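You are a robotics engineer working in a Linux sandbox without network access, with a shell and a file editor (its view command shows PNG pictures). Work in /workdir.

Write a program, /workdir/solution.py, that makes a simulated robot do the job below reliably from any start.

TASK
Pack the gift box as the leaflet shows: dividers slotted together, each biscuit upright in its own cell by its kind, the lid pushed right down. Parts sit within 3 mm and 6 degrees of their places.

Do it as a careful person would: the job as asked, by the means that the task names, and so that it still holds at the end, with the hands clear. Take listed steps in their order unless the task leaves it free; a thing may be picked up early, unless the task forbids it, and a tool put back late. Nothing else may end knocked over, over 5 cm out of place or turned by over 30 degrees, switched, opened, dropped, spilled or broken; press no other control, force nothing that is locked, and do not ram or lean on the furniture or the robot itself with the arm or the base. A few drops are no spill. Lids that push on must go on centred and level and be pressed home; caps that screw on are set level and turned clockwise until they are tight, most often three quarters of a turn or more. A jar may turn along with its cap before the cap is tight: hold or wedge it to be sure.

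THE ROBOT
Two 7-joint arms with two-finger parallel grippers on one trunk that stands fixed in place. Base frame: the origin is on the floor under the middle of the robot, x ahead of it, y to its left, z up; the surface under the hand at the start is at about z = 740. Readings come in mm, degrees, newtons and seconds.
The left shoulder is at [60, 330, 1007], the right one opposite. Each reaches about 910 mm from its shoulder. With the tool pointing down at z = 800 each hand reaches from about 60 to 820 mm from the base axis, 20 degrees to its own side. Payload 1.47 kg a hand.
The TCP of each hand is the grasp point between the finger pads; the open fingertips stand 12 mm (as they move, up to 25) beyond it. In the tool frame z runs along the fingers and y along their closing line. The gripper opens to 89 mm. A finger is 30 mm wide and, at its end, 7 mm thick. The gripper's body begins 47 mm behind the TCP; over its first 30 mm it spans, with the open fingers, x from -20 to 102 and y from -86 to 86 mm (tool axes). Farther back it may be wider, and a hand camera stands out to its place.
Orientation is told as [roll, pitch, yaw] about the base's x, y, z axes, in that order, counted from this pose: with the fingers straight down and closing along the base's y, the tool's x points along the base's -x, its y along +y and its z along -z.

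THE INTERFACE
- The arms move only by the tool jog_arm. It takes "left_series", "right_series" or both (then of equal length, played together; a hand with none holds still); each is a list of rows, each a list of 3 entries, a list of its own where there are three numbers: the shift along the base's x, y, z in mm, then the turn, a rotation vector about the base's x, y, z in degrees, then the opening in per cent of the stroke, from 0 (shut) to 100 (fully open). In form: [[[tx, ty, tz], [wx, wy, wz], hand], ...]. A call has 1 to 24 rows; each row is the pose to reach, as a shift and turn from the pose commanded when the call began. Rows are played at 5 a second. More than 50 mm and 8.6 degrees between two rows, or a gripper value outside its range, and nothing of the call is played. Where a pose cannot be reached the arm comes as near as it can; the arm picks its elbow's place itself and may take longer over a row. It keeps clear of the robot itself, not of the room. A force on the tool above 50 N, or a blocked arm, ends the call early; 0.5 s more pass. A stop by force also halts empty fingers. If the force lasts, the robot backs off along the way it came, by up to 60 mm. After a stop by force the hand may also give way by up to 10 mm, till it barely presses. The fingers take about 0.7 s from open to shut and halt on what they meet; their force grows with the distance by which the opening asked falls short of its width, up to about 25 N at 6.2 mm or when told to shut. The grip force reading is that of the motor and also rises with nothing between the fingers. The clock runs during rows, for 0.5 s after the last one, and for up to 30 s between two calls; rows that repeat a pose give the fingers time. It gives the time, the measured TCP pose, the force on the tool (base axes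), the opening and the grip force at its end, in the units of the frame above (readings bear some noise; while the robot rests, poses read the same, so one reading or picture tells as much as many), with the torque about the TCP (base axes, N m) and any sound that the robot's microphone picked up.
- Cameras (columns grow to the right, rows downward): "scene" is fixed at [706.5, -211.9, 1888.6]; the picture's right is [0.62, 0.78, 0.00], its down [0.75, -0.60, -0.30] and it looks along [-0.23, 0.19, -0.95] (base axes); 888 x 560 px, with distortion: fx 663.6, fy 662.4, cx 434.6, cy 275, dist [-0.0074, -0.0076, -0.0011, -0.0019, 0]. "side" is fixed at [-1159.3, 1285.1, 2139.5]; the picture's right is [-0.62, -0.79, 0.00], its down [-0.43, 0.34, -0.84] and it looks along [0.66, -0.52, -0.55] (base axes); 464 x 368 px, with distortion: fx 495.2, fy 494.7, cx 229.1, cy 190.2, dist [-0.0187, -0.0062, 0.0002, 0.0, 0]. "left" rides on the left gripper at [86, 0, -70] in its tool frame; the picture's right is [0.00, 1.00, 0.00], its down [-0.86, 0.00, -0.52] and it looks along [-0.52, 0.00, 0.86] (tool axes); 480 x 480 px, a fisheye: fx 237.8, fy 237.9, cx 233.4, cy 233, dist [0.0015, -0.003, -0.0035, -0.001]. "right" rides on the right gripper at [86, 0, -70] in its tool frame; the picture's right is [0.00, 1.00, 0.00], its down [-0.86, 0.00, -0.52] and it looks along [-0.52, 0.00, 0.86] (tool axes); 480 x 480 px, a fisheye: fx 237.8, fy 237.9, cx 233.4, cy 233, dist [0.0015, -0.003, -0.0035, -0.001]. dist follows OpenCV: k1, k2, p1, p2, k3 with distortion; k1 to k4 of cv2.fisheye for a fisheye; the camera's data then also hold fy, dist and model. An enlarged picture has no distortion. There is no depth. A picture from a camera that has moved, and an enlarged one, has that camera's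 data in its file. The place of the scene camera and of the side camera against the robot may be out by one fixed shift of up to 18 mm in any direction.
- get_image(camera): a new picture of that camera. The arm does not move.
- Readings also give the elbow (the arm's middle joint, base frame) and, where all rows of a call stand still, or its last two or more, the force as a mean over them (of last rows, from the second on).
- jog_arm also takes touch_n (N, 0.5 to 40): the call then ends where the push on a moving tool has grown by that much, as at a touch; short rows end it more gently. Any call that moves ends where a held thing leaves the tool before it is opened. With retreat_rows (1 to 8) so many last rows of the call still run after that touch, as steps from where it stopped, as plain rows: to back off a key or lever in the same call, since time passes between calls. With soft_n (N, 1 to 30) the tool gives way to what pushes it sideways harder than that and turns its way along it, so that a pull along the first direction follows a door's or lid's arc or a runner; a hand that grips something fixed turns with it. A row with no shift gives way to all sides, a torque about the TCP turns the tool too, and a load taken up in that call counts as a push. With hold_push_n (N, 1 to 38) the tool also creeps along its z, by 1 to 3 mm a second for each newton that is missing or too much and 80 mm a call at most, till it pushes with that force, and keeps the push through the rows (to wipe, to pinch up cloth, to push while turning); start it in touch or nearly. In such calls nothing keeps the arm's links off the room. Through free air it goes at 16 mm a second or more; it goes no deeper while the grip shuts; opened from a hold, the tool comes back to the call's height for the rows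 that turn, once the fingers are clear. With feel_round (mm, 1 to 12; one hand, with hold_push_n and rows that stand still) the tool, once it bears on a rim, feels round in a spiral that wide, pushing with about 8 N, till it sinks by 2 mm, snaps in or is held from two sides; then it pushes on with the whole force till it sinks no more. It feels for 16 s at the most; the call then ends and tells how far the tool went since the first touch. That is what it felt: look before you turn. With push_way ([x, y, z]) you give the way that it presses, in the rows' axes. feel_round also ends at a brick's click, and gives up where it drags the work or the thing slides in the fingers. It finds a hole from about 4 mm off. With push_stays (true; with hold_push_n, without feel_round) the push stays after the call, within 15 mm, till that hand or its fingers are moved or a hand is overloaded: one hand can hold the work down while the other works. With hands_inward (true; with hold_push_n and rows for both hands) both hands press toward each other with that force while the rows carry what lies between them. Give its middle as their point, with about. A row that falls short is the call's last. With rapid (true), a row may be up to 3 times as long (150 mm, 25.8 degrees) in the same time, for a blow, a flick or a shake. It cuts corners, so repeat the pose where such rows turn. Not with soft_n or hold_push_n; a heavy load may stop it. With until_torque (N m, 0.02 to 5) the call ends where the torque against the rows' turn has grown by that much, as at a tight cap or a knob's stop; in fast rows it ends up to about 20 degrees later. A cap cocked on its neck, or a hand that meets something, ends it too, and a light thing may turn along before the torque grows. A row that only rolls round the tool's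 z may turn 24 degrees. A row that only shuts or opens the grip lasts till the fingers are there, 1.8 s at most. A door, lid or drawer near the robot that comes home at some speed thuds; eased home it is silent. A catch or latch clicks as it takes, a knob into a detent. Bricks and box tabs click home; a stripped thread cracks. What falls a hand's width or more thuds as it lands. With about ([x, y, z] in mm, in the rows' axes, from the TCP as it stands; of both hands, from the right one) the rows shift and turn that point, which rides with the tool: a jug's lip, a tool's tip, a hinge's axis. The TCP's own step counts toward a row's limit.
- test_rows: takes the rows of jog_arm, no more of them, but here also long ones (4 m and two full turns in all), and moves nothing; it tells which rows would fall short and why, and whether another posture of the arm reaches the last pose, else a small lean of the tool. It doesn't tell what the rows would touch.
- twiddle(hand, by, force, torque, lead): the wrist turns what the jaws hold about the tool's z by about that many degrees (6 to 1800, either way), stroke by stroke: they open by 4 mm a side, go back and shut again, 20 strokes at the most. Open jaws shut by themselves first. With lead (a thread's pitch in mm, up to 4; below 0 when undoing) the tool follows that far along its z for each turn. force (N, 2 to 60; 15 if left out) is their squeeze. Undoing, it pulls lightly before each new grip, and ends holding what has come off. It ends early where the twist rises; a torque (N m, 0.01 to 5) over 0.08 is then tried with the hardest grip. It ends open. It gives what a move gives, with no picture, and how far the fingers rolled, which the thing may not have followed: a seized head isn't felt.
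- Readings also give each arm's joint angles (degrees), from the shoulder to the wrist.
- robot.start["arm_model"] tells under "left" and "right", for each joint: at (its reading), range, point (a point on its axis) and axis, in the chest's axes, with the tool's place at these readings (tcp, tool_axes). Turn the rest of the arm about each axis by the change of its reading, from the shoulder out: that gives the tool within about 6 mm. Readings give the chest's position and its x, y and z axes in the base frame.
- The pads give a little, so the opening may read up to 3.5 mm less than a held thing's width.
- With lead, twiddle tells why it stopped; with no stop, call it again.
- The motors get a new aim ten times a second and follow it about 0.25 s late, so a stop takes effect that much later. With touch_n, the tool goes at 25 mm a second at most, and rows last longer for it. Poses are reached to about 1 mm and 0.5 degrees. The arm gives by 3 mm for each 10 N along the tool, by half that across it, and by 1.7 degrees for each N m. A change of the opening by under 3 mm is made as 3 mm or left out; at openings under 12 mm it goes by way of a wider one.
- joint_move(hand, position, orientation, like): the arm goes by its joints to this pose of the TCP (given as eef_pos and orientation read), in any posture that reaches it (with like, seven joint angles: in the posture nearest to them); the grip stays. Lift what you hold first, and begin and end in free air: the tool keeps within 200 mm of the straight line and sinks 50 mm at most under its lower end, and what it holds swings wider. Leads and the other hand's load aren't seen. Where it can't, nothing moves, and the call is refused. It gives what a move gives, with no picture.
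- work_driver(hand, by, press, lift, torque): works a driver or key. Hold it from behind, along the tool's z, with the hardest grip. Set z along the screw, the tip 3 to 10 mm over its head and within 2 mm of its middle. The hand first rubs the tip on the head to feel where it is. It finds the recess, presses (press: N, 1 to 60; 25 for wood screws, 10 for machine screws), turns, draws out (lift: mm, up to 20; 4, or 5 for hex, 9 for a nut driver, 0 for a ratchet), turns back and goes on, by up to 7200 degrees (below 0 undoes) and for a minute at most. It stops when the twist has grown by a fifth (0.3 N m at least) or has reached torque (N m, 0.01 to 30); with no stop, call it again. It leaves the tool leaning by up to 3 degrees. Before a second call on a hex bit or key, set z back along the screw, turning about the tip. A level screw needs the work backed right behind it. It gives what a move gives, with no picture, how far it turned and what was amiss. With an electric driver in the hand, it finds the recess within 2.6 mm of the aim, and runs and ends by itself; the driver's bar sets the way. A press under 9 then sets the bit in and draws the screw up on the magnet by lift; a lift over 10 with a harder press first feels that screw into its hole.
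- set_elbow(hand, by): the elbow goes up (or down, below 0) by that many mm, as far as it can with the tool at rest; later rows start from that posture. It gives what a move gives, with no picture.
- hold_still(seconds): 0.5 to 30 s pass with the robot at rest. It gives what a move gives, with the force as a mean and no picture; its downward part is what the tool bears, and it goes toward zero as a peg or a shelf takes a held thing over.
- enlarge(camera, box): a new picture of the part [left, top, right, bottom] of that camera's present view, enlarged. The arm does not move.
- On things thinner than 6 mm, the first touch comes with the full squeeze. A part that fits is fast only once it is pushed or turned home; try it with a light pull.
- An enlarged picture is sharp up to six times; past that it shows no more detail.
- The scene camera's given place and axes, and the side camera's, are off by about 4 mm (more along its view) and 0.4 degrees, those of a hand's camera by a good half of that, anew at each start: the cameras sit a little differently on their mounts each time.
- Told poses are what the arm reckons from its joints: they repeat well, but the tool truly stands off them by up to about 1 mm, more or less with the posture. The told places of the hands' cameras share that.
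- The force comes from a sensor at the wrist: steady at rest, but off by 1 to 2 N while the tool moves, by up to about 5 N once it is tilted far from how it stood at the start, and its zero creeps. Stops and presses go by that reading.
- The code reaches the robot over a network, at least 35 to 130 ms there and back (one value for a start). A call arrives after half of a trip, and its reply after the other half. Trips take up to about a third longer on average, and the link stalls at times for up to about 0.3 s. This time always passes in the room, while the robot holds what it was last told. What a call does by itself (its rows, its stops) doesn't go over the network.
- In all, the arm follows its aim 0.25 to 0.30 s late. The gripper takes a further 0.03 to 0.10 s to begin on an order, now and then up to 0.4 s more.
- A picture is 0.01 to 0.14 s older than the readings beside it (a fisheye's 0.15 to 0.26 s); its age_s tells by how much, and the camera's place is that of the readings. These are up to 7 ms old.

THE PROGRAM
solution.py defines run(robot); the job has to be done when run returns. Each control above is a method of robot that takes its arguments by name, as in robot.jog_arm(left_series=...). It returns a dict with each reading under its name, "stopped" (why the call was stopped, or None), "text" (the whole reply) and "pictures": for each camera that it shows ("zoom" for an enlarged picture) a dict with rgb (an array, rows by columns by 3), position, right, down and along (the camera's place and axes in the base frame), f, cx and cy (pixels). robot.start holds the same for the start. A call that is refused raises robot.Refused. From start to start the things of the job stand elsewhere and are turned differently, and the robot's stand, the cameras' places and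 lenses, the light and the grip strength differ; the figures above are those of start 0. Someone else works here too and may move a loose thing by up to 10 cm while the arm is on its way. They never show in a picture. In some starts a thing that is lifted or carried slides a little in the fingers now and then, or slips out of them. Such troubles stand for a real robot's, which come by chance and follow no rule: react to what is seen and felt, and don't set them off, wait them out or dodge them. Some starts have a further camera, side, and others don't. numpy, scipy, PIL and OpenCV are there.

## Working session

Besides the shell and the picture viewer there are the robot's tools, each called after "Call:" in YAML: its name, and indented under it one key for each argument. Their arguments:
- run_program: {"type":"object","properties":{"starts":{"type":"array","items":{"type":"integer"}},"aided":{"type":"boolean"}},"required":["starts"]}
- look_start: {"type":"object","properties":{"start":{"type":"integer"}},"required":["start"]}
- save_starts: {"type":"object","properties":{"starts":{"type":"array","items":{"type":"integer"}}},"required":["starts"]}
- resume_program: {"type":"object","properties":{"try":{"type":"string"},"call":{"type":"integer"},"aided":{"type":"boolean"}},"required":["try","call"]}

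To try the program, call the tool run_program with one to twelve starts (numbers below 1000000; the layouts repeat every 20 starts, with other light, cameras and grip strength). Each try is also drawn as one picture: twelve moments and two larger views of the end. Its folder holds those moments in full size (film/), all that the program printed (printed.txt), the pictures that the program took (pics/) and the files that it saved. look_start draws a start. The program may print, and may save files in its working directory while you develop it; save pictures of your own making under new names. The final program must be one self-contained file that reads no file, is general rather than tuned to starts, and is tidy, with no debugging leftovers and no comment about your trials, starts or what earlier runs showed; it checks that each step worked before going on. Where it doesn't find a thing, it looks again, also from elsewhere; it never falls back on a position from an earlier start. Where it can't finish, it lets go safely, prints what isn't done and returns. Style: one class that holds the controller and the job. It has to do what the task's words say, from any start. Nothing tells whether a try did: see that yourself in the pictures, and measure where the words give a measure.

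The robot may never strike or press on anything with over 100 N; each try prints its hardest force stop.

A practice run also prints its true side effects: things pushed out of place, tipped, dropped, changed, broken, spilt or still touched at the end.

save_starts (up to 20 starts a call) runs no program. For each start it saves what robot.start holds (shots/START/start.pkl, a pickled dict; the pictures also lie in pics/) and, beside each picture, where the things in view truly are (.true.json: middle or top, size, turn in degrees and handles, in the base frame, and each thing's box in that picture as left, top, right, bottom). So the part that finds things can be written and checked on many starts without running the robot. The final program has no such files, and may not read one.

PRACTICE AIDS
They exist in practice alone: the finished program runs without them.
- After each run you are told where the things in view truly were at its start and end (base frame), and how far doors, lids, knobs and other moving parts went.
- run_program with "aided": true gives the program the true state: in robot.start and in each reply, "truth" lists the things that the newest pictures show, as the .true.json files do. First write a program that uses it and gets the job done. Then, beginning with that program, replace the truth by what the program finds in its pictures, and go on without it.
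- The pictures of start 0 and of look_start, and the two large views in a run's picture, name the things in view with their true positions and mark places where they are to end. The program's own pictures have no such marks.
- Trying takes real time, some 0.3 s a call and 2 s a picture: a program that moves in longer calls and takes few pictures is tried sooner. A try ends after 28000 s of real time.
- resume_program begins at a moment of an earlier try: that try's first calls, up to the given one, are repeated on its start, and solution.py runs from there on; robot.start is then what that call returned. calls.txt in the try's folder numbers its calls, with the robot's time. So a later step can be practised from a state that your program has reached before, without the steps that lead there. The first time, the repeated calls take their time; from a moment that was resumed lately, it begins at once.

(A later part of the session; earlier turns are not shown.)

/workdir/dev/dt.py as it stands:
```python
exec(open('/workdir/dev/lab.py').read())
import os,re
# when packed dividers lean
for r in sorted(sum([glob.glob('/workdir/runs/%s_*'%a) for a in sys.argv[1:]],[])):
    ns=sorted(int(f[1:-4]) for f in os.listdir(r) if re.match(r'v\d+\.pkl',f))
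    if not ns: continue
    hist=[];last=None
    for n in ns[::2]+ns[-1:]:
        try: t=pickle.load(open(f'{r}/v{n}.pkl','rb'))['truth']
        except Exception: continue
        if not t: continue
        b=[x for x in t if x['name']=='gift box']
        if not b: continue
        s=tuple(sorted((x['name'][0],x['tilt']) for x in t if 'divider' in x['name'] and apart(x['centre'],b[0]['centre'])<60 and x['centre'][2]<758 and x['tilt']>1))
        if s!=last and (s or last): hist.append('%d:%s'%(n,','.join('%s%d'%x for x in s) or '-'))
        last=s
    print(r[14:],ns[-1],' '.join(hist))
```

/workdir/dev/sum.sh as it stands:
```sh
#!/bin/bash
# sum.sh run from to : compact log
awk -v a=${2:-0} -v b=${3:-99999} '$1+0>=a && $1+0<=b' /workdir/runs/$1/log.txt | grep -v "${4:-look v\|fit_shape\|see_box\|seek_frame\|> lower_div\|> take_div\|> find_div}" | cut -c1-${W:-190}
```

Call:
run_program:
  starts: [200,201,203,204,205,207,208,211,212,213,216,218]
  aided: true

```text
start 200: the program ran to its end; ended at 792 s after 565 calls; force stops 0; side effects: none; picture: runs/031_start200/film.png
truly, at the start (base frame, mm): gift box middle [531.0, 58.0, 761.0], turned 41.0 degrees; long divider middle [297.0, -251.0, 762.0], turned -90.0 degrees; long divider middle [328.0, -252.0, 762.0], turned -90.0 degrees; short divider middle [359.0, -252.0, 762.0], turned -90.0 degrees; short divider middle [390.0, -252.0, 762.0], turned -90.0 degrees; short divider middle [421.0, -252.0, 762.0], turned -90.0 degrees; chocolate sandwich biscuit middle [336.0, 472.0, 766.0], turned -41.0 degrees; vanilla sandwich biscuit middle [351.0, 364.0, 766.0], turned 112.0 degrees; pistachio sandwich biscuit middle [349.0, 279.0, 766.0], turned 135.0 degrees; chocolate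 sandwich biscuit middle [429.0, 447.0, 766.0], turned 158.0 degrees; vanilla sandwich biscuit middle [427.0, 362.0, 766.0], turned -179.0 degrees; pistachio sandwich biscuit middle [424.0, 245.0, 766.0], turned 53.0 degrees; pistachio sandwich biscuit middle [515.0, 246.0, 766.0], turned 170.0 degrees; vanilla sandwich biscuit middle [503.0, 360.0, 766.0], turned -110.0 degrees; chocolate sandwich biscuit middle [505.0, 445.0, 766.0], turned -87.0 degrees; pistachio sandwich biscuit middle [593.0, 270.0, 766.0], turned -37.0 degrees
truly, at the end (base frame, mm): gift box middle [533.0, 57.0, 761.0], turned 41.0 degrees; long divider middle [550.0, 38.0, 756.0], turned -138.0 degrees; long divider middle [516.0, 76.0, 756.0], turned -138.0 degrees; short divider middle [494.0, 23.0, 756.0], turned -48.0 degrees; short divider middle [572.0, 92.0, 756.0], turned -48.0 degrees; short divider middle [533.0, 57.0, 756.0], turned -48.0 degrees; chocolate sandwich biscuit middle [509.0, -33.0, 760.0], turned 152.0 degrees; vanilla sandwich biscuit middle [517.0, 113.0, 760.0], turned 147.0 degrees; pistachio sandwich biscuit middle [552.0, 74.0, 760.0], turned 94.0 degrees; chocolate sandwich biscuit middle [556.0, 148.0, 760.0], turned 112.0 degrees; vanilla sandwich biscuit middle [474.0, 6.0, 760.0], turned 126.0 degrees; pistachio sandwich biscuit middle [478.0, 79.0, 760.0], turned 105.0 degrees; pistachio sandwich biscuit middle [586.0, 35.0, 760.0], turned -138.0 degrees; vanilla sandwich biscuit middle [590.0, 110.0, 760.0], turned -154.0 degrees; chocolate sandwich biscuit middle [625.0, 71.0, 760.0], turned -156.0 degrees; pistachio sandwich biscuit middle [513.0, 40.0, 760.0], turned -76.0 degrees

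start 201: the program ran to its end; ended at 932 s after 616 calls; force stops 0; side effects: none; picture: runs/031_start201/film.png
truly, at the start (base frame, mm): gift box middle [475.0, 105.0, 761.0], turned -92.0 degrees; long divider middle [237.0, -217.0, 762.0], turned -88.0 degrees; long divider middle [268.0, -216.0, 762.0], turned -88.0 degrees; short divider middle [299.0, -215.0, 762.0], turned -88.0 degrees; short divider middle [330.0, -214.0, 762.0], turned -88.0 degrees; short divider middle [361.0, -213.0, 762.0], turned -88.0 degrees; chocolate sandwich biscuit middle [254.0, 506.0, 766.0], turned -38.0 degrees; vanilla sandwich biscuit middle [255.0, 404.0, 766.0], turned 59.0 degrees; pistachio sandwich biscuit middle [288.0, 300.0, 766.0], turned 138.0 degrees; chocolate sandwich biscuit middle [354.0, 508.0, 766.0], turned 61.0 degrees; vanilla sandwich biscuit middle [327.0, 377.0, 766.0], turned 125.0 degrees; pistachio sandwich biscuit middle [364.0, 302.0, 766.0], turned -153.0 degrees; pistachio sandwich biscuit middle [440.0, 305.0, 766.0], turned -130.0 degrees; vanilla sandwich biscuit middle [437.0, 390.0, 766.0], turned -107.0 degrees; chocolate sandwich biscuit middle [457.0, 496.0, 766.0], turned -67.0 degrees; pistachio sandwich biscuit middle [537.0, 283.0, 766.0], turned 117.0 degrees
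truly, at the end (base frame, mm): gift box middle [476.0, 105.0, 761.0], turned -92.0 degrees; long divider middle [502.0, 104.0, 756.0], turned -92.0 degrees; long divider middle [450.0, 106.0, 756.0], turned -92.0 degrees; short divider middle [474.0, 53.0, 756.0], turned -3.0 degrees; short divider middle [477.0, 158.0, 756.0], turned -2.0 degrees; short divider middle [475.0, 105.0, 756.0], turned -2.0 degrees; chocolate sandwich biscuit middle [524.0, 25.0, 760.0], turned -104.0 degrees; vanilla sandwich biscuit middle [472.0, 28.0, 760.0], turned 25.0 degrees; pistachio sandwich biscuit middle [474.0, 80.0, 760.0], turned 144.0 degrees; chocolate sandwich biscuit middle [426.0, 186.0, 760.0], turned 12.0 degrees; vanilla sandwich biscuit middle [478.0, 184.0, 760.0], turned 103.0 degrees; pistachio sandwich biscuit middle [477.0, 131.0, 760.0], turned -157.0 degrees; pistachio sandwich biscuit middle [421.0, 81.0, 760.0], turned 133.0 degrees; vanilla sandwich biscuit middle [527.0, 78.0, 760.0], turned -80.0 degrees; chocolate sandwich biscuit middle [419.0, 30.0, 760.0], turned -85.0 degrees; pistachio sandwich biscuit middle [528.0, 129.0, 760.0], turned -153.0 degrees

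start 203: the program ran to its end; ended at 857 s after 610 calls; force stops 0; side effects: none; picture: runs/031_start203/film.png
truly, at the start (base frame, mm): gift box middle [484.0, -52.0, 761.0], turned -3.0 degrees; long divider middle [252.0, -340.0, 762.0], turned -91.0 degrees; long divider middle [283.0, -341.0, 762.0], turned -91.0 degrees; short divider middle [314.0, -341.0, 762.0], turned -91.0 degrees; short divider middle [345.0, -342.0, 762.0], turned -91.0 degrees; short divider middle [376.0, -342.0, 762.0], turned -91.0 degrees; chocolate sandwich biscuit middle [286.0, 309.0, 766.0], turned 88.0 degrees; vanilla sandwich biscuit middle [261.0, 248.0, 766.0], turned -81.0 degrees; pistachio sandwich biscuit middle [256.0, 94.0, 766.0], turned -38.0 degrees; chocolate sandwich biscuit middle [381.0, 307.0, 766.0], turned 149.0 degrees; vanilla sandwich biscuit middle [361.0, 237.0, 766.0], turned 177.0 degrees; pistachio sandwich biscuit middle [356.0, 136.0, 766.0], turned -157.0 degrees; pistachio sandwich biscuit middle [432.0, 133.0, 766.0], turned -134.0 degrees; vanilla sandwich biscuit middle [435.0, 218.0, 766.0], turned -111.0 degrees; chocolate sandwich biscuit middle [486.0, 350.0, 766.0], turned 73.0 degrees; pistachio sandwich biscuit middle [525.0, 121.0, 766.0], turned -132.0 degrees
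truly, at the end (base frame, mm): gift box middle [484.0, -53.0, 761.0], turned -3.0 degrees; long divider middle [487.0, -27.0, 756.0], turned -3.0 degrees; long divider middle [483.0, -79.0, 756.0], turned -3.0 degrees; short divider middle [537.0, -55.0, 756.0], turned -94.0 degrees; short divider middle [433.0, -50.0, 756.0], turned -93.0 degrees; short divider middle [486.0, -53.0, 756.0], turned -93.0 degrees; chocolate sandwich biscuit middle [566.0, -6.0, 760.0], turned 19.0 degrees; vanilla sandwich biscuit middle [512.0, -3.0, 760.0], turned -65.0 degrees; pistachio sandwich biscuit middle [458.0, -52.0, 760.0], turned 13.0 degrees; chocolate sandwich biscuit middle [409.0, 2.0, 760.0], turned 70.0 degrees; vanilla sandwich biscuit middle [456.0, -103.0, 760.0], turned -157.0 degrees; pistachio sandwich biscuit middle [460.0, 0.0, 760.0], turned -132.0 degrees; pistachio sandwich biscuit middle [507.0, -106.0, 760.0], turned -109.0 degrees; vanilla sandwich biscuit middle [406.0, -50.0, 760.0], turned 175.0 degrees; chocolate sandwich biscuit middle [560.0, -109.0, 760.0], turned 15.0 degrees; pistachio sandwich biscuit middle [510.0, -55.0, 760.0], turned -141.0 degrees

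start 204: the program ran to its end; ended at 1008 s after 747 calls; force stops 0; side effects: none; picture: runs/031_start204/film.png
truly, at the start (base frame, mm): gift box middle [452.0, 55.0, 761.0], turned -101.0 degrees; long divider middle [305.0, -240.0, 762.0], turned -90.0 degrees; long divider middle [336.0, -240.0, 762.0], turned -90.0 degrees; short divider middle [367.0, -240.0, 762.0], turned -90.0 degrees; short divider middle [398.0, -240.0, 762.0], turned -90.0 degrees; short divider middle [429.0, -240.0, 762.0], turned -90.0 degrees; chocolate sandwich biscuit middle [296.0, 421.0, 766.0], turned 87.0 degrees; vanilla sandwich biscuit middle [346.0, 333.0, 766.0], turned 74.0 degrees; pistachio sandwich biscuit middle [304.0, 207.0, 766.0], turned 28.0 degrees; chocolate sandwich biscuit middle [405.0, 443.0, 766.0], turned -36.0 degrees; vanilla sandwich biscuit middle [413.0, 340.0, 766.0], turned -179.0 degrees; pistachio sandwich biscuit middle [421.0, 274.0, 766.0], turned -12.0 degrees; pistachio sandwich biscuit middle [487.0, 253.0, 766.0], turned -133.0 degrees; vanilla sandwich biscuit middle [489.0, 338.0, 766.0], turned -110.0 degrees; chocolate sandwich biscuit middle [488.0, 466.0, 766.0], turned 34.0 degrees; pistachio sandwich biscuit middle [589.0, 264.0, 766.0], turned 101.0 degrees
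truly, at the end (base frame, mm): gift box middle [454.0, 55.0, 761.0], turned -101.0 degrees; long divider middle [479.0, 50.0, 756.0], turned -101.0 degrees; long divider middle [428.0, 60.0, 756.0], turned -101.0 degrees; short divider middle [454.0, 56.0, 756.0], turned -10.0 degrees; short divider middle [444.0, 4.0, 756.0], turned 169.0 degrees; short divider middle [463.0, 107.0, 756.0], turned -10.0 degrees; chocolate sandwich biscuit middle [388.0, -12.0, 760.0], turned 38.0 degrees; vanilla sandwich biscuit middle [440.0, -21.0, 760.0], turned 66.0 degrees; pistachio sandwich biscuit middle [449.0, 30.0, 760.0], turned 46.0 degrees; chocolate sandwich biscuit middle [519.0, 122.0, 760.0], turned -65.0 degrees; vanilla sandwich biscuit middle [467.0, 132.0, 760.0], turned 155.0 degrees; pistachio sandwich biscuit middle [509.0, 71.0, 760.0], turned 76.0 degrees; pistachio sandwich biscuit middle [398.0, 39.0, 760.0], turned -177.0 degrees; vanilla sandwich biscuit middle [407.0, 90.0, 760.0], turned -26.0 degrees; chocolate sandwich biscuit middle [491.0, -31.0, 760.0], turned -1.0 degrees; pistachio sandwich biscuit middle [459.0, 81.0, 760.0], turned 94.0 degrees

start 205: the program ran to its end; ended at 1075 s after 724 calls; force stops 0; side effects: none; picture: runs/031_start205/film.png
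truly, at the start (base frame, mm): gift box middle [512.0, 45.0, 761.0], turned -81.0 degrees; long divider middle [290.0, -265.0, 762.0], turned -86.0 degrees; long divider middle [320.0, -263.0, 762.0], turned -86.0 degrees; short divider middle [351.0, -261.0, 762.0], turned -86.0 degrees; short divider middle [382.0, -259.0, 762.0], turned -86.0 degrees; short divider middle [413.0, -257.0, 762.0], turned -86.0 degrees; chocolate sandwich biscuit middle [356.0, 442.0, 766.0], turned -129.0 degrees; vanilla sandwich biscuit middle [332.0, 372.0, 766.0], turned -113.0 degrees; pistachio sandwich biscuit middle [338.0, 254.0, 766.0], turned -15.0 degrees; chocolate sandwich biscuit middle [427.0, 425.0, 766.0], turned 159.0 degrees; vanilla sandwich biscuit middle [427.0, 340.0, 766.0], turned -178.0 degrees; pistachio sandwich biscuit middle [427.0, 255.0, 766.0], turned -155.0 degrees; pistachio sandwich biscuit middle [503.0, 255.0, 766.0], turned -132.0 degrees; vanilla sandwich biscuit middle [503.0, 340.0, 766.0], turned -109.0 degrees; chocolate sandwich biscuit middle [535.0, 455.0, 766.0], turned 13.0 degrees; pistachio sandwich biscuit middle [570.0, 204.0, 766.0], turned 1.0 degrees
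truly, at the end (base frame, mm): gift box middle [513.0, 45.0, 761.0], turned -80.0 degrees; long divider middle [487.0, 41.0, 756.0], turned -80.0 degrees; long divider middle [538.0, 49.0, 756.0], turned 100.0 degrees; short divider middle [503.0, 96.0, 756.0], turned 9.0 degrees; short divider middle [513.0, 45.0, 756.0], turned 9.0 degrees; short divider middle [521.0, -6.0, 756.0], turned 9.0 degrees; chocolate sandwich biscuit middle [552.0, 131.0, 760.0], turned -154.0 degrees; vanilla sandwich biscuit middle [567.0, 29.0, 760.0], turned 145.0 degrees; pistachio sandwich biscuit middle [508.0, 70.0, 760.0], turned -74.0 degrees; chocolate sandwich biscuit middle [449.0, 114.0, 760.0], turned 144.0 degrees; vanilla sandwich biscuit middle [525.0, -31.0, 760.0], turned -168.0 degrees; pistachio sandwich biscuit middle [561.0, 78.0, 760.0], turned 137.0 degrees; pistachio sandwich biscuit middle [465.0, 11.0, 760.0], turned 156.0 degrees; vanilla sandwich biscuit middle [500.0, 123.0, 760.0], turned -95.0 degrees; chocolate sandwich biscuit middle [577.0, -23.0, 760.0], turned -87.0 degrees; pistachio sandwich biscuit middle [518.0, 19.0, 760.0], turned 54.0 degrees

start 207: the program ran to its end; ended at 883 s after 621 calls; force stops 0; side effects: none; picture: runs/031_start207/film.png
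truly, at the start (base frame, mm): gift box middle [506.0, 16.0, 761.0], turned -157.0 degrees; long divider middle [307.0, -261.0, 762.0], turned -91.0 degrees; long divider middle [338.0, -261.0, 762.0], turned -91.0 degrees; short divider middle [369.0, -261.0, 762.0], turned -91.0 degrees; short divider middle [400.0, -262.0, 762.0], turned -91.0 degrees; short divider middle [431.0, -262.0, 762.0], turned -91.0 degrees; chocolate sandwich biscuit middle [303.0, 386.0, 766.0], turned -114.0 degrees; vanilla sandwich biscuit middle [347.0, 301.0, 766.0], turned 32.0 degrees; pistachio sandwich biscuit middle [351.0, 205.0, 766.0], turned 136.0 degrees; chocolate sandwich biscuit middle [437.0, 406.0, 766.0], turned -126.0 degrees; vanilla sandwich biscuit middle [427.0, 290.0, 766.0], turned -178.0 degrees; pistachio sandwich biscuit middle [427.0, 205.0, 766.0], turned -155.0 degrees; pistachio sandwich biscuit middle [503.0, 205.0, 766.0], turned -132.0 degrees; vanilla sandwich biscuit middle [503.0, 290.0, 766.0], turned -109.0 degrees; chocolate sandwich biscuit middle [503.0, 375.0, 766.0], turned -86.0 degrees; pistachio sandwich biscuit middle [609.0, 191.0, 766.0], turned -56.0 degrees
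truly, at the end (base frame, mm): gift box middle [507.0, 15.0, 761.0], turned -156.0 degrees; long divider middle [517.0, -9.0, 756.0], turned -156.0 degrees; long divider middle [496.0, 39.0, 756.0], turned -156.0 degrees; short divider middle [460.0, -6.0, 756.0], turned -66.0 degrees; short divider middle [555.0, 36.0, 756.0], turned -66.0 degrees; short divider middle [507.0, 15.0, 756.0], turned -67.0 degrees; chocolate sandwich biscuit middle [456.0, -64.0, 760.0], turned 159.0 degrees; vanilla sandwich biscuit middle [503.0, -44.0, 760.0], turned 159.0 degrees; pistachio sandwich biscuit middle [530.0, 25.0, 760.0], turned 92.0 degrees; chocolate sandwich biscuit middle [558.0, 94.0, 760.0], turned -120.0 degrees; vanilla sandwich biscuit middle [436.0, -16.0, 760.0], turned 130.0 degrees; pistachio sandwich biscuit middle [462.0, 52.0, 760.0], turned -110.0 degrees; pistachio sandwich biscuit middle [551.0, -22.0, 760.0], turned -108.0 degrees; vanilla sandwich biscuit middle [579.0, 46.0, 760.0], turned -171.0 degrees; chocolate sandwich biscuit middle [599.0, -2.0, 760.0], turned -163.0 degrees; pistachio sandwich biscuit middle [483.0, 4.0, 760.0], turned -111.0 degrees

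start 208: the program ran to its end; ended at 954 s after 661 calls; force stops 0; side effects: none; picture: runs/031_start208/film.png
truly, at the start (base frame, mm): gift box middle [430.0, 90.0, 761.0], turned -91.0 degrees; long divider middle [245.0, -223.0, 762.0], turned -92.0 degrees; long divider middle [276.0, -224.0, 762.0], turned -92.0 degrees; short divider middle [307.0, -225.0, 762.0], turned -92.0 degrees; short divider middle [338.0, -226.0, 762.0], turned -92.0 degrees; short divider middle [369.0, -228.0, 762.0], turned -92.0 degrees; chocolate sandwich biscuit middle [291.0, 512.0, 766.0], turned 67.0 degrees; vanilla sandwich biscuit middle [300.0, 404.0, 766.0], turned -25.0 degrees; pistachio sandwich biscuit middle [279.0, 272.0, 766.0], turned 162.0 degrees; chocolate sandwich biscuit middle [373.0, 507.0, 766.0], turned 82.0 degrees; vanilla sandwich biscuit middle [377.0, 390.0, 766.0], turned -178.0 degrees; pistachio sandwich biscuit middle [378.0, 254.0, 766.0], turned 64.0 degrees; pistachio sandwich biscuit middle [446.0, 289.0, 766.0], turned 1.0 degrees; vanilla sandwich biscuit middle [453.0, 390.0, 766.0], turned -109.0 degrees; chocolate sandwich biscuit middle [467.0, 508.0, 766.0], turned -149.0 degrees; pistachio sandwich biscuit middle [529.0, 305.0, 766.0], turned -63.0 degrees
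truly, at the end (base frame, mm): gift box middle [430.0, 91.0, 761.0], turned -91.0 degrees; long divider middle [455.0, 91.0, 756.0], turned -91.0 degrees; long divider middle [404.0, 92.0, 756.0], turned -91.0 degrees; short divider middle [428.0, 40.0, 756.0], turned -1.0 degrees; short divider middle [431.0, 143.0, 756.0], turned -1.0 degrees; short divider middle [429.0, 92.0, 756.0], turned -1.0 degrees; chocolate sandwich biscuit middle [376.0, 15.0, 760.0], turned 10.0 degrees; vanilla sandwich biscuit middle [481.0, 64.0, 760.0], turned -165.0 degrees; pistachio sandwich biscuit middle [429.0, 65.0, 760.0], turned 106.0 degrees; chocolate sandwich biscuit middle [480.0, 12.0, 760.0], turned -15.0 degrees; vanilla sandwich biscuit middle [379.0, 118.0, 760.0], turned 63.0 degrees; pistachio sandwich biscuit middle [430.0, 117.0, 760.0], turned 74.0 degrees; pistachio sandwich biscuit middle [376.0, 66.0, 760.0], turned -91.0 degrees; vanilla sandwich biscuit middle [431.0, 169.0, 760.0], turned -121.0 degrees; chocolate sandwich biscuit middle [380.0, 170.0, 760.0], turned -180.0 degrees; pistachio sandwich biscuit middle [483.0, 116.0, 760.0], turned -156.0 degrees

start 211: the program ran to its end; ended at 937 s after 666 calls; force stops 0; side effects: none; picture: runs/031_start211/film.png
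truly, at the start (base frame, mm): gift box middle [535.0, 14.0, 761.0], turned -95.0 degrees; long divider middle [286.0, -272.0, 762.0], turned -93.0 degrees; long divider middle [317.0, -273.0, 762.0], turned -93.0 degrees; short divider middle [348.0, -275.0, 762.0], turned -93.0 degrees; short divider middle [379.0, -277.0, 762.0], turned -93.0 degrees; short divider middle [410.0, -278.0, 762.0], turned -93.0 degrees; chocolate sandwich biscuit middle [310.0, 393.0, 766.0], turned -76.0 degrees; vanilla sandwich biscuit middle [351.0, 290.0, 766.0], turned 113.0 degrees; pistachio sandwich biscuit middle [326.0, 192.0, 766.0], turned 134.0 degrees; chocolate sandwich biscuit middle [437.0, 369.0, 766.0], turned -83.0 degrees; vanilla sandwich biscuit middle [427.0, 290.0, 766.0], turned -178.0 degrees; pistachio sandwich biscuit middle [427.0, 205.0, 766.0], turned -155.0 degrees; pistachio sandwich biscuit middle [503.0, 205.0, 766.0], turned -132.0 degrees; vanilla sandwich biscuit middle [503.0, 290.0, 766.0], turned -109.0 degrees; chocolate sandwich biscuit middle [503.0, 375.0, 766.0], turned -86.0 degrees; pistachio sandwich biscuit middle [596.0, 169.0, 766.0], turned 3.0 degrees
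truly, at the end (base frame, mm): gift box middle [535.0, 14.0, 761.0], turned -95.0 degrees; long divider middle [561.0, 12.0, 756.0], turned -95.0 degrees; long divider middle [510.0, 17.0, 756.0], turned -95.0 degrees; short divider middle [530.0, -38.0, 756.0], turned -5.0 degrees; short divider middle [540.0, 66.0, 756.0], turned -5.0 degrees; short divider middle [535.0, 15.0, 756.0], turned -5.0 degrees; chocolate sandwich biscuit middle [594.0, 87.0, 760.0], turned -90.0 degrees; vanilla sandwich biscuit middle [584.0, -16.0, 760.0], turned 29.0 degrees; pistachio sandwich biscuit middle [532.0, -12.0, 760.0], turned 150.0 degrees; chocolate sandwich biscuit middle [475.0, -58.0, 760.0], turned 69.0 degrees; vanilla sandwich biscuit middle [527.0, -64.0, 760.0], turned -169.0 degrees; pistachio sandwich biscuit middle [538.0, 39.0, 760.0], turned 123.0 degrees; pistachio sandwich biscuit middle [480.0, -6.0, 760.0], turned 140.0 degrees; vanilla sandwich biscuit middle [542.0, 92.0, 760.0], turned -112.0 degrees; chocolate sandwich biscuit middle [490.0, 96.0, 760.0], turned -113.0 degrees; pistachio sandwich biscuit middle [589.0, 35.0, 760.0], turned 102.0 degrees

start 212: the program ran to its end; ended at 1001 s after 712 calls; force stops 0; side effects: none; picture: runs/031_start212/film.png
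truly, at the start (base frame, mm): gift box middle [485.0, 6.0, 761.0], turned -7.0 degrees; long divider middle [290.0, -289.0, 762.0], turned -93.0 degrees; long divider middle [321.0, -290.0, 762.0], turned -93.0 degrees; short divider middle [352.0, -292.0, 762.0], turned -93.0 degrees; short divider middle [383.0, -294.0, 762.0], turned -93.0 degrees; short divider middle [414.0, -295.0, 762.0], turned -93.0 degrees; chocolate sandwich biscuit middle [281.0, 377.0, 761.0], turned 100.0 degrees; vanilla sandwich biscuit middle [348.0, 314.0, 766.0], turned 83.0 degrees; pistachio sandwich biscuit middle [337.0, 179.0, 766.0], turned -44.0 degrees; chocolate sandwich biscuit middle [421.0, 381.0, 766.0], turned 111.0 degrees; vanilla sandwich biscuit middle [427.0, 290.0, 766.0], turned -178.0 degrees; pistachio sandwich biscuit middle [430.0, 164.0, 766.0], turned -80.0 degrees; pistachio sandwich biscuit middle [503.0, 205.0, 766.0], turned -132.0 degrees; vanilla sandwich biscuit middle [503.0, 290.0, 766.0], turned -109.0 degrees; chocolate sandwich biscuit middle [503.0, 375.0, 766.0], turned -86.0 degrees; pistachio sandwich biscuit middle [579.0, 205.0, 766.0], turned -63.0 degrees
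truly, at the end (base frame, mm): gift box middle [487.0, 6.0, 761.0], turned -6.0 degrees; long divider middle [489.0, 32.0, 756.0], turned -6.0 degrees; long divider middle [483.0, -20.0, 756.0], turned -6.0 degrees; short divider middle [539.0, 0.0, 756.0], turned -97.0 degrees; short divider middle [435.0, 12.0, 756.0], turned -97.0 degrees; short divider middle [486.0, 6.0, 756.0], turned -96.0 degrees; chocolate sandwich biscuit middle [560.0, -54.0, 760.0], turned 61.0 degrees; vanilla sandwich biscuit middle [456.0, -43.0, 760.0], turned 73.0 degrees; pistachio sandwich biscuit middle [462.0, 9.0, 760.0], turned -21.0 degrees; chocolate sandwich biscuit middle [416.0, 65.0, 760.0], turned 100.0 degrees; vanilla sandwich biscuit middle [409.0, 15.0, 760.0], turned 99.0 degrees; pistachio sandwich biscuit middle [468.0, 60.0, 760.0], turned -66.0 degrees; pistachio sandwich biscuit middle [508.0, -49.0, 760.0], turned -115.0 degrees; vanilla sandwich biscuit middle [566.0, -3.0, 760.0], turned -21.0 degrees; chocolate sandwich biscuit middle [404.0, -37.0, 760.0], turned -106.0 degrees; pistachio sandwich biscuit middle [513.0, 3.0, 760.0], turned -167.0 degrees

start 213: the program ran to its end; ended at 845 s after 639 calls; force stops 0; side effects: none; picture: runs/031_start213/film.png
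truly, at the start (base frame, mm): gift box middle [423.0, 53.0, 761.0], turned 168.0 degrees; long divider middle [255.0, -260.0, 762.0], turned -91.0 degrees; long divider middle [286.0, -261.0, 762.0], turned -91.0 degrees; short divider middle [317.0, -261.0, 762.0], turned -91.0 degrees; short divider middle [348.0, -262.0, 762.0], turned -91.0 degrees; short divider middle [379.0, -263.0, 762.0], turned -91.0 degrees; chocolate sandwich biscuit middle [288.0, 407.0, 766.0], turned 89.0 degrees; vanilla sandwich biscuit middle [287.0, 322.0, 766.0], turned 112.0 degrees; pistachio sandwich biscuit middle [263.0, 230.0, 766.0], turned -109.0 degrees; chocolate sandwich biscuit middle [367.0, 427.0, 766.0], turned -129.0 degrees; vanilla sandwich biscuit middle [372.0, 359.0, 766.0], turned 15.0 degrees; pistachio sandwich biscuit middle [362.0, 236.0, 766.0], turned -156.0 degrees; pistachio sandwich biscuit middle [443.0, 224.0, 766.0], turned -49.0 degrees; vanilla sandwich biscuit middle [439.0, 320.0, 766.0], turned -110.0 degrees; chocolate sandwich biscuit middle [440.0, 405.0, 766.0], turned -87.0 degrees; pistachio sandwich biscuit middle [549.0, 213.0, 766.0], turned 90.0 degrees
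truly, at the end (base frame, mm): gift box middle [424.0, 49.0, 761.0], turned 168.0 degrees; long divider middle [428.0, 75.0, 756.0], turned -12.0 degrees; long divider middle [418.0, 24.0, 756.0], turned -12.0 degrees; short divider middle [473.0, 39.0, 756.0], turned -102.0 degrees; short divider middle [372.0, 61.0, 756.0], turned -103.0 degrees; short divider middle [423.0, 50.0, 756.0], turned -102.0 degrees; chocolate sandwich biscuit middle [358.0, 116.0, 760.0], turned 1.0 degrees; vanilla sandwich biscuit middle [460.0, 95.0, 760.0], turned 97.0 degrees; pistachio sandwich biscuit middle [449.0, 43.0, 760.0], turned -101.0 degrees; chocolate sandwich biscuit middle [510.0, 84.0, 760.0], turned -180.0 degrees; vanilla sandwich biscuit middle [387.0, 4.0, 760.0], turned -149.0 degrees; pistachio sandwich biscuit middle [399.0, 54.0, 760.0], turned -145.0 degrees; pistachio sandwich biscuit middle [438.0, -7.0, 760.0], turned -55.0 degrees; vanilla sandwich biscuit middle [347.0, 66.0, 760.0], turned 153.0 degrees; chocolate sandwich biscuit middle [490.0, -18.0, 760.0], turned -111.0 degrees; pistachio sandwich biscuit middle [409.0, 105.0, 760.0], turned 93.0 degrees

start 216: the program ran to its end; ended at 689 s after 480 calls; force stops 0; side effects: none; picture: runs/031_start216/film.png
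truly, at the start (base frame, mm): gift box middle [538.0, 49.0, 761.0], turned 163.0 degrees; long divider middle [355.0, -240.0, 762.0], turned -90.0 degrees; long divider middle [386.0, -240.0, 762.0], turned -90.0 degrees; short divider middle [417.0, -240.0, 762.0], turned -90.0 degrees; short divider middle [448.0, -240.0, 762.0], turned -90.0 degrees; short divider middle [479.0, -240.0, 762.0], turned -90.0 degrees; chocolate sandwich biscuit middle [373.0, 479.0, 766.0], turned -87.0 degrees; vanilla sandwich biscuit middle [371.0, 303.0, 766.0], turned 156.0 degrees; pistachio sandwich biscuit middle [402.0, 213.0, 766.0], turned -119.0 degrees; chocolate sandwich biscuit middle [466.0, 445.0, 766.0], turned -31.0 degrees; vanilla sandwich biscuit middle [477.0, 340.0, 766.0], turned -178.0 degrees; pistachio sandwich biscuit middle [477.0, 255.0, 766.0], turned -155.0 degrees; pistachio sandwich biscuit middle [569.0, 222.0, 766.0], turned 124.0 degrees; vanilla sandwich biscuit middle [553.0, 340.0, 766.0], turned -109.0 degrees; chocolate sandwich biscuit middle [581.0, 460.0, 766.0], turned -32.0 degrees; pistachio sandwich biscuit middle [649.0, 219.0, 766.0], turned 99.0 degrees
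truly, at the end (base frame, mm): gift box middle [540.0, 49.0, 761.0], turned 163.0 degrees; long divider middle [549.0, 73.0, 756.0], turned -18.0 degrees; long divider middle [533.0, 24.0, 756.0], turned -17.0 degrees; short divider middle [590.0, 33.0, 756.0], turned -108.0 degrees; short divider middle [541.0, 49.0, 756.0], turned -109.0 degrees; short divider middle [491.0, 64.0, 756.0], turned -107.0 degrees; chocolate sandwich biscuit middle [598.0, -26.0, 760.0], turned -149.0 degrees; vanilla sandwich biscuit middle [613.0, 24.0, 760.0], turned -130.0 degrees; pistachio sandwich biscuit middle [402.0, 213.0, 766.0], turned -119.0 degrees; chocolate sandwich biscuit middle [449.0, 23.0, 760.0], turned -65.0 degrees; vanilla sandwich biscuit middle [464.0, 72.0, 760.0], turned -106.0 degrees; pistachio sandwich biscuit middle [540.0, 103.0, 765.0], turned -86.0 degrees; pistachio sandwich biscuit middle [569.0, 222.0, 766.0], turned 124.0 degrees; vanilla sandwich biscuit middle [499.0, 8.0, 760.0], turned -126.0 degrees; chocolate sandwich biscuit middle [480.0, 121.0, 760.0], turned -67.0 degrees; pistachio sandwich biscuit middle [649.0, 219.0, 766.0], turned 99.0 degrees
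Not done: biscuits, lid (a biscuit has fallen into the box and does not come out).

start 218: the program ran to its end; ended at 915 s after 662 calls; force stops 0; side effects: none; picture: runs/031_start218/film.png
truly, at the start (base frame, mm): gift box middle [477.0, -34.0, 761.0], turned -92.0 degrees; long divider middle [347.0, -303.0, 762.0], turned -95.0 degrees; long divider middle [378.0, -306.0, 762.0], turned -95.0 degrees; short divider middle [409.0, -308.0, 762.0], turned -95.0 degrees; short divider middle [439.0, -311.0, 762.0], turned -95.0 degrees; short divider middle [470.0, -313.0, 762.0], turned -95.0 degrees; chocolate sandwich biscuit middle [379.0, 419.0, 766.0], turned 135.0 degrees; vanilla sandwich biscuit middle [386.0, 304.0, 766.0], turned 14.0 degrees; pistachio sandwich biscuit middle [366.0, 152.0, 766.0], turned 40.0 degrees; chocolate sandwich biscuit middle [455.0, 349.0, 766.0], turned 16.0 degrees; vanilla sandwich biscuit middle [464.0, 288.0, 766.0], turned -180.0 degrees; pistachio sandwich biscuit middle [461.0, 203.0, 766.0], turned -157.0 degrees; pistachio sandwich biscuit middle [537.0, 200.0, 766.0], turned -134.0 degrees; vanilla sandwich biscuit middle [540.0, 285.0, 766.0], turned -111.0 degrees; chocolate sandwich biscuit middle [527.0, 404.0, 766.0], turned 4.0 degrees; pistachio sandwich biscuit middle [613.0, 198.0, 766.0], turned -65.0 degrees
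truly, at the end (base frame, mm): gift box middle [478.0, -34.0, 761.0], turned -92.0 degrees; long divider middle [503.0, -34.0, 756.0], turned -92.0 degrees; long divider middle [452.0, -33.0, 756.0], turned -92.0 degrees; short divider middle [477.0, -34.0, 756.0], turned -1.0 degrees; short divider middle [479.0, 18.0, 756.0], turned -1.0 degrees; short divider middle [476.0, -85.0, 756.0], turned -1.0 degrees; chocolate sandwich biscuit middle [423.0, -110.0, 760.0], turned 104.0 degrees; vanilla sandwich biscuit middle [475.0, -111.0, 760.0], turned 14.0 degrees; pistachio sandwich biscuit middle [532.0, -10.0, 760.0], turned -18.0 degrees; chocolate sandwich biscuit middle [532.0, 43.0, 760.0], turned -4.0 degrees; vanilla sandwich biscuit middle [529.0, -61.0, 760.0], turned -19.0 degrees; pistachio sandwich biscuit middle [477.0, -59.0, 760.0], turned -178.0 degrees; pistachio sandwich biscuit middle [425.0, -58.0, 760.0], turned 143.0 degrees; vanilla sandwich biscuit middle [479.0, 44.0, 760.0], turned -107.0 degrees; chocolate sandwich biscuit middle [427.0, 46.0, 760.0], turned -12.0 degrees; pistachio sandwich biscuit middle [479.0, -8.0, 760.0], turned -55.0 degrees
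```

```bash
cd /workdir; python3 dev/res.py 031; python3 dev/dt.py 031 | cut -c1-200
```

```text
200 off 1.6 1.2 1.1 n10 DROP1.0@245 takeB-@247 clear_box@250 DROP0.25@355 clear_box@360 turnB@392 DROP0.6@540 clear_box@546 drags4 
201 off 1.7 1.6 1.3 n10 DROP0.7@311 takeB-@313 clear_box@316 DROP0.4@440 clear_box@445 shiftB@457 clear_box@479 turnB@616 DROP0.8@616 meet-@620 turnB-@624 clear_box@626 turnB@652 drags5 
203 off 1.9 1.9 1.8 n10 DROP1.0@309 takeB-@311 clear_box@314 DROP0.15@432 clear_box@437 DROP0.5@575 clear_box@580 turnB@675 drags9 
204 off 1.1 0.8 0.6 n10 SLIP@132 takeD-@133 scoopD@186 scoopD-@220 scoopD@284 SLIP@303 scoopD-@305 scoopD@337 DROP0.2@449 clear_box@453 SLIP@532 clear_box@535 DROP1.0@552 takeB-@554 clear_box@556 SLIP@629 takeB-@630 clear_box@632 DROP0.7@650 clear_box@655 SLIP@697 takeB-@698 clear_box@700 drags6 
205 off 2.1 1.4 1.4 n10 SLIP@74 takeD-@76 scoopD@124 takeD-@223 takeD-@291 takeD-@359 DROP0.9@467 takeB-@469 clear_box@472 DROP0.5@521 clear_box@528 turnB@588 DROP0.9@821 clear_box@826 shiftB@835 turnB@916 drags5 
207 off 1.5 1.0 0.9 n10 DROP0.5@246 takeB-@248 clear_box@251 DROP0.3@441 clear_box@447 clear_box@486 turnB@556 DROP0.65@616 clear_box@621 drags9 
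208 off 1.1 1.1 1.1 n10 clear_box@240 clear_box@298 DROP0.1@319 clear_box@323 DROP1.0@403 takeB-@405 clear_box@408 DROP0.55@533 clear_box@540 shiftB@605 clear_box@629 turnB@668 drags8 
211 off 1.3 1.3 1.1 n10 SLIP@106 insertD-@108 DROP0.35@281 clear_box@286 DROP1.0@366 takeB-@368 clear_box@371 turnB@407 SLIP@645 clear_box@649 DROP0.75@670 clear_box@676 shiftB@687 takeB-@701 SLIP@701 shiftB@710 SLIP@723 takeB-@724 drags7 
212 off 2.0 1.9 1.9 n10 DROP1.0@299 takeB-@301 clear_box@304 clear_box@337 DROP0.3@440 clear_box@445 turnB@478 DROP0.7@649 clear_box@654 shiftB@660 SLIP@675 takeB-@676 shiftB@683 SLIP@696 takeB-@697 shiftB@703 SLIP@714 SLIP@718 takeB-@719 shiftB@726 turnB@813 drags9 
213 off 1.8 1.7 1.4 n10 DROP1.0@261 takeB-@263 clear_box@265 takeB-@280 clear_box@284 DROP1.0@300 takeB-@302 clear_box@305 DROP0.45@460 clear_box@465 shiftB@477 clear_box@496 turnB@518 drags11 
216 off 2.5 2.4 2.2 n6 SLIP@135 takeD-@136 DROP0.2@363 DROP0.8@441 takeB-@443 clear_box@445 SLIP@475 takeB-@477 clear_box@482 DROP0.6@578 clear_box@583 shiftB@590 takeB-@599 shiftB@607 takeB-@616 shiftB@624 takeB-@633 shiftB@640 takeB-@650 shiftB@657 takeB-@667 shiftB@675 takeB-@684 ERR@684 drags0 Not done: biscuits, lid (a biscuit has fallen into the box and does not come out).
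218 off 2.0 0.8 0.8 n10 DROP1.0@241 takeB-@243 clear_box@246 takeB-@299 clear_box@303 DROP0.5@408 clear_box@413 shiftB@483 clear_box@505 turnB@570 DROP0.85@634 clear_box@640 shiftB@650 drags8 
031_start200 157 
031_start201 169 35:s2 41:s3 45:-
031_start203 162 
031_start204 202 65:s2,s2 69:-
031_start205 189 147:s2,s3 167:-
031_start207 167 
031_start208 180 
031_start211 181 39:s2 45:s4 49:-
031_start212 184 133:s2 141:s3 171:s2
031_start213 169 
031_start216 138 115:s5
031_start218 176 123:s2 127:-
```

```bash
cd /workdir; W=230 dev/sum.sh 031_start216 570 640 "see_box\|seek_frame\|fit_shape"; cat dev/dt.py
```

```text
 570.3   look v113 call 390 left T(476.4 253.1 835.2|80.6 t0.2) w 57.7 J3 -1
 570.3   size_up_biscuit [v111 v112 v113] pistachio [476.3 253.3 764. ] = B(pistachio [475.8 254.4 766.8] t0 s0.94)
 570.3 < measure_biscuit = B(pistachio [475.8 254.4 766.8] t0 s0.94)
 570.3 > take_biscuit left B(pistachio [475.8 254.4 766.8] t0 s0.94) T(475.8 254.4 787.8|80.6 t0.0) 58
 573.2   call 393 left [475.9, 254.4, 787.6] [-0.1, -0.1, 80.6] F [0.0, -0.3, 0.8] M [0.04, 0.0, 0.01] w 57.7 
 578.6 < take_biscuit = T(0.0 0.0 20.9|0.0 t0.1)
 578.6 < fetch_biscuit = [left T(0.0 0.0 20.9|0.0 t0.1)]
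 578.6 > place_biscuit left [-26 52] T(0.0 0.0 20.9|0.0 t0.1)
 578.6 DROP left 0.6 [537.7, 26.9, 837.0]
 581.3 < place_biscuit = None
 583.7   look v114 call 400 left T(554.5 99.2 929.5|72.4 t0.1) w 38.4 J3 4
 583.7   seated_biscuit [v114] pistachio [548.3  -9.8 760. ] = None
 583.7   seated_biscuit [v114] pistachio [529.6 104.9 760. ] = None
 583.7   seated_biscuit [v114] pistachio [514.1  55.3 760. ] = None
 583.7   seated_biscuit [v114] pistachio [563.8  39.8 760. ] = None
 583.7 > clear_box left v109
 585.1   look v115 call 402 left T(556.4 100.8 930.0|72.9 t0.1) w 38.4 J3 4
 585.1   seek_change v109 v115 = [533.  101.7 770. ]
 585.1 > measure_biscuit left R([533.  101.7 770. ])
 586.9   look v116 call 404 left T(476.6 212.9 860.4|70.8 t0.1) w 58.3 J3 0
 588.8   look v117 call 406 left T(646.7 152.7 860.0|70.3 t0.1) w 58.3 J3 -1
 590.3   look v118 call 408 left T(561.7 183.2 850.0|70.8 t0.1) w 58.3 J3 -0
 590.3   size_up_biscuit [v116 v117 v118] None [533.  101.7 770. ] = B(None [538.5 101.3 765.8] t118 s1.02)
 590.3 < measure_biscuit = B(None [538.5 101.3 765.8] t118 s1.02)
 590.3 > shift_biscuit left B(None [538.5 101.3 765.8] t118 s1.02)
 590.3 > take_biscuit left B(None [538.5 101.3 765.8] t118 s1.02) T(538.5 101.3 792.5|72.7 t0.0) 48
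 596.8   call 411 left [538.5, 101.4, 797.3] [-0.4, 0.2, 73.0] F [-0.6, -0.1, 1.2] M [0.03, -0.02, 0.01] w 48.4 stopped in row 7 (left hand): the force on the tool changed by as much as was asked; the commanded pose now lies on th
 599.5 < take_biscuit = None
 599.5 < shift_biscuit = None
 601.9   look v119 call 415 left T(556.9 100.3 929.9|72.9 t0.4) w 48.4 J3 4
 601.9   seek_change v109 v119 = [534.2 101.9 770. ]
 601.9 > measure_biscuit left R([534.2 101.9 770. ])
 603.8   look v120 call 417 left T(476.9 213.2 859.8|70.5 t0.2) w 58.3 J3 0
 605.7   look v121 call 419 left T(648.1 152.8 859.9|70.4 t0.3) w 58.3 J3 2
 607.1   look v122 call 421 left T(562.7 183.5 850.6|71.0 t0.3) w 58.3 J3 -1
 607.1   size_up_biscuit [v120 v121 v122] None [534.2 101.9 770. ] = B(None [538.3 101.5 765.8] t119 s1.03)
 607.1 < measure_biscuit = B(None [538.3 101.5 765.8] t119 s1.03)
 607.1 > shift_biscuit left B(None [538.3 101.5 765.8] t119 s1.03)
 607.1 > take_biscuit left B(None [538.3 101.5 765.8] t119 s1.03) T(538.3 101.5 792.5|72.7 t0.0) 48
 613.6   call 424 left [538.4, 101.5, 797.1] [-0.2, 0.0, 73.0] F [-0.3, -0.3, 1.0] M [0.05, -0.02, 0.0] w 48.4 stopped in row 7 (left hand): the force on the tool changed by as much as was asked; the commanded pose now lies on the
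 616.3 < take_biscuit = None
 616.3 < shift_biscuit = None
 618.7   look v123 call 428 left T(557.7 100.4 930.3|72.9 t0.3) w 48.4 J3 3
 618.7   seek_change v109 v123 = [533.5 102.1 770. ]
 618.7 > measure_biscuit left R([533.5 102.1 770. ])
 620.7   look v124 call 430 left T(476.8 213.4 859.4|70.4 t0.1) w 58.3 J3 0
 622.6   look v125 call 432 left T(647.7 152.7 859.6|70.4 t0.1) w 58.3 J3 1
 624.1   look v126 call 434 left T(562.1 183.3 850.2|70.9 t0.1) w 58.3 J3 -0
 624.1   size_up_biscuit [v124 v125 v126] None [533.5 102.1 770. ] = B(None [538.5 101.3 765.3] t119 s1.01)
 624.1 < measure_biscuit = B(None [538.5 101.3 765.3] t119 s1.01)
 624.1 > shift_biscuit left B(None [538.5 101.3 765.3] t119 s1.01)
 624.1 > take_biscuit left B(None [538.5 101.3 765.3] t119 s1.01) T(538.5 101.3 792.5|72.7 t0.0) 48
 630.5   call 437 left [538.7, 101.2, 797.2] [0.0, 0.1, 72.4] F [-0.4, -0.1, 1.2] M [0.03, 0.0, 0.0] w 48.4 stopped in row 7 (left hand): the force on the tool changed by as much as was asked; the commanded pose now lies on the 
 633.2 < take_biscuit = None
 633.2 < shift_biscuit = None
 635.9   look v127 call 441 left T(556.5 101.3 930.5|72.9 t0.1) w 48.4 J3 4
 635.9   seek_change v109 v127 = [533.2 101.7 770. ]
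 635.9 > measure_biscuit left R([533.2 101.7 770. ])
 637.7   look v128 call 443 left T(476.9 212.5 859.4|70.4 t0.2) w 58.3 J3 1
 639.4   look v129 call 445 left T(647.2 152.4 860.7|70.4 t0.2) w 58.3 J3 2
exec(open('/workdir/dev/lab.py').read())
import os,re
# when packed dividers lean
for r in sorted(sum([glob.glob('/workdir/runs/%s_*'%a) for a in sys.argv[1:]],[])):
    ns=sorted(int(f[1:-4]) for f in os.listdir(r) if re.match(r'v\d+\.pkl',f))
    if not ns: continue
    hist=[];last=None
    for n in ns[::2]+ns[-1:]:
        try: t=pickle.load(open(f'{r}/v{n}.pkl','rb'))['truth']
        except Exception: continue
        if not t: continue
        b=[x for x in t if x['name']=='gift box']
        if not b: continue
        s=tuple(sorted((x['name'][0],x['tilt']) for x in t if 'divider' in x['name'] and apart(x['centre'],b[0]['centre'])<60 and x['centre'][2]<758 and x['tilt']>1))
        if s!=last and (s or last): hist.append('%d:%s'%(n,','.join('%s%d'%x for x in s) or '-'))
        last=s
    print(r[14:],ns[-1],' '.join(hist))
```

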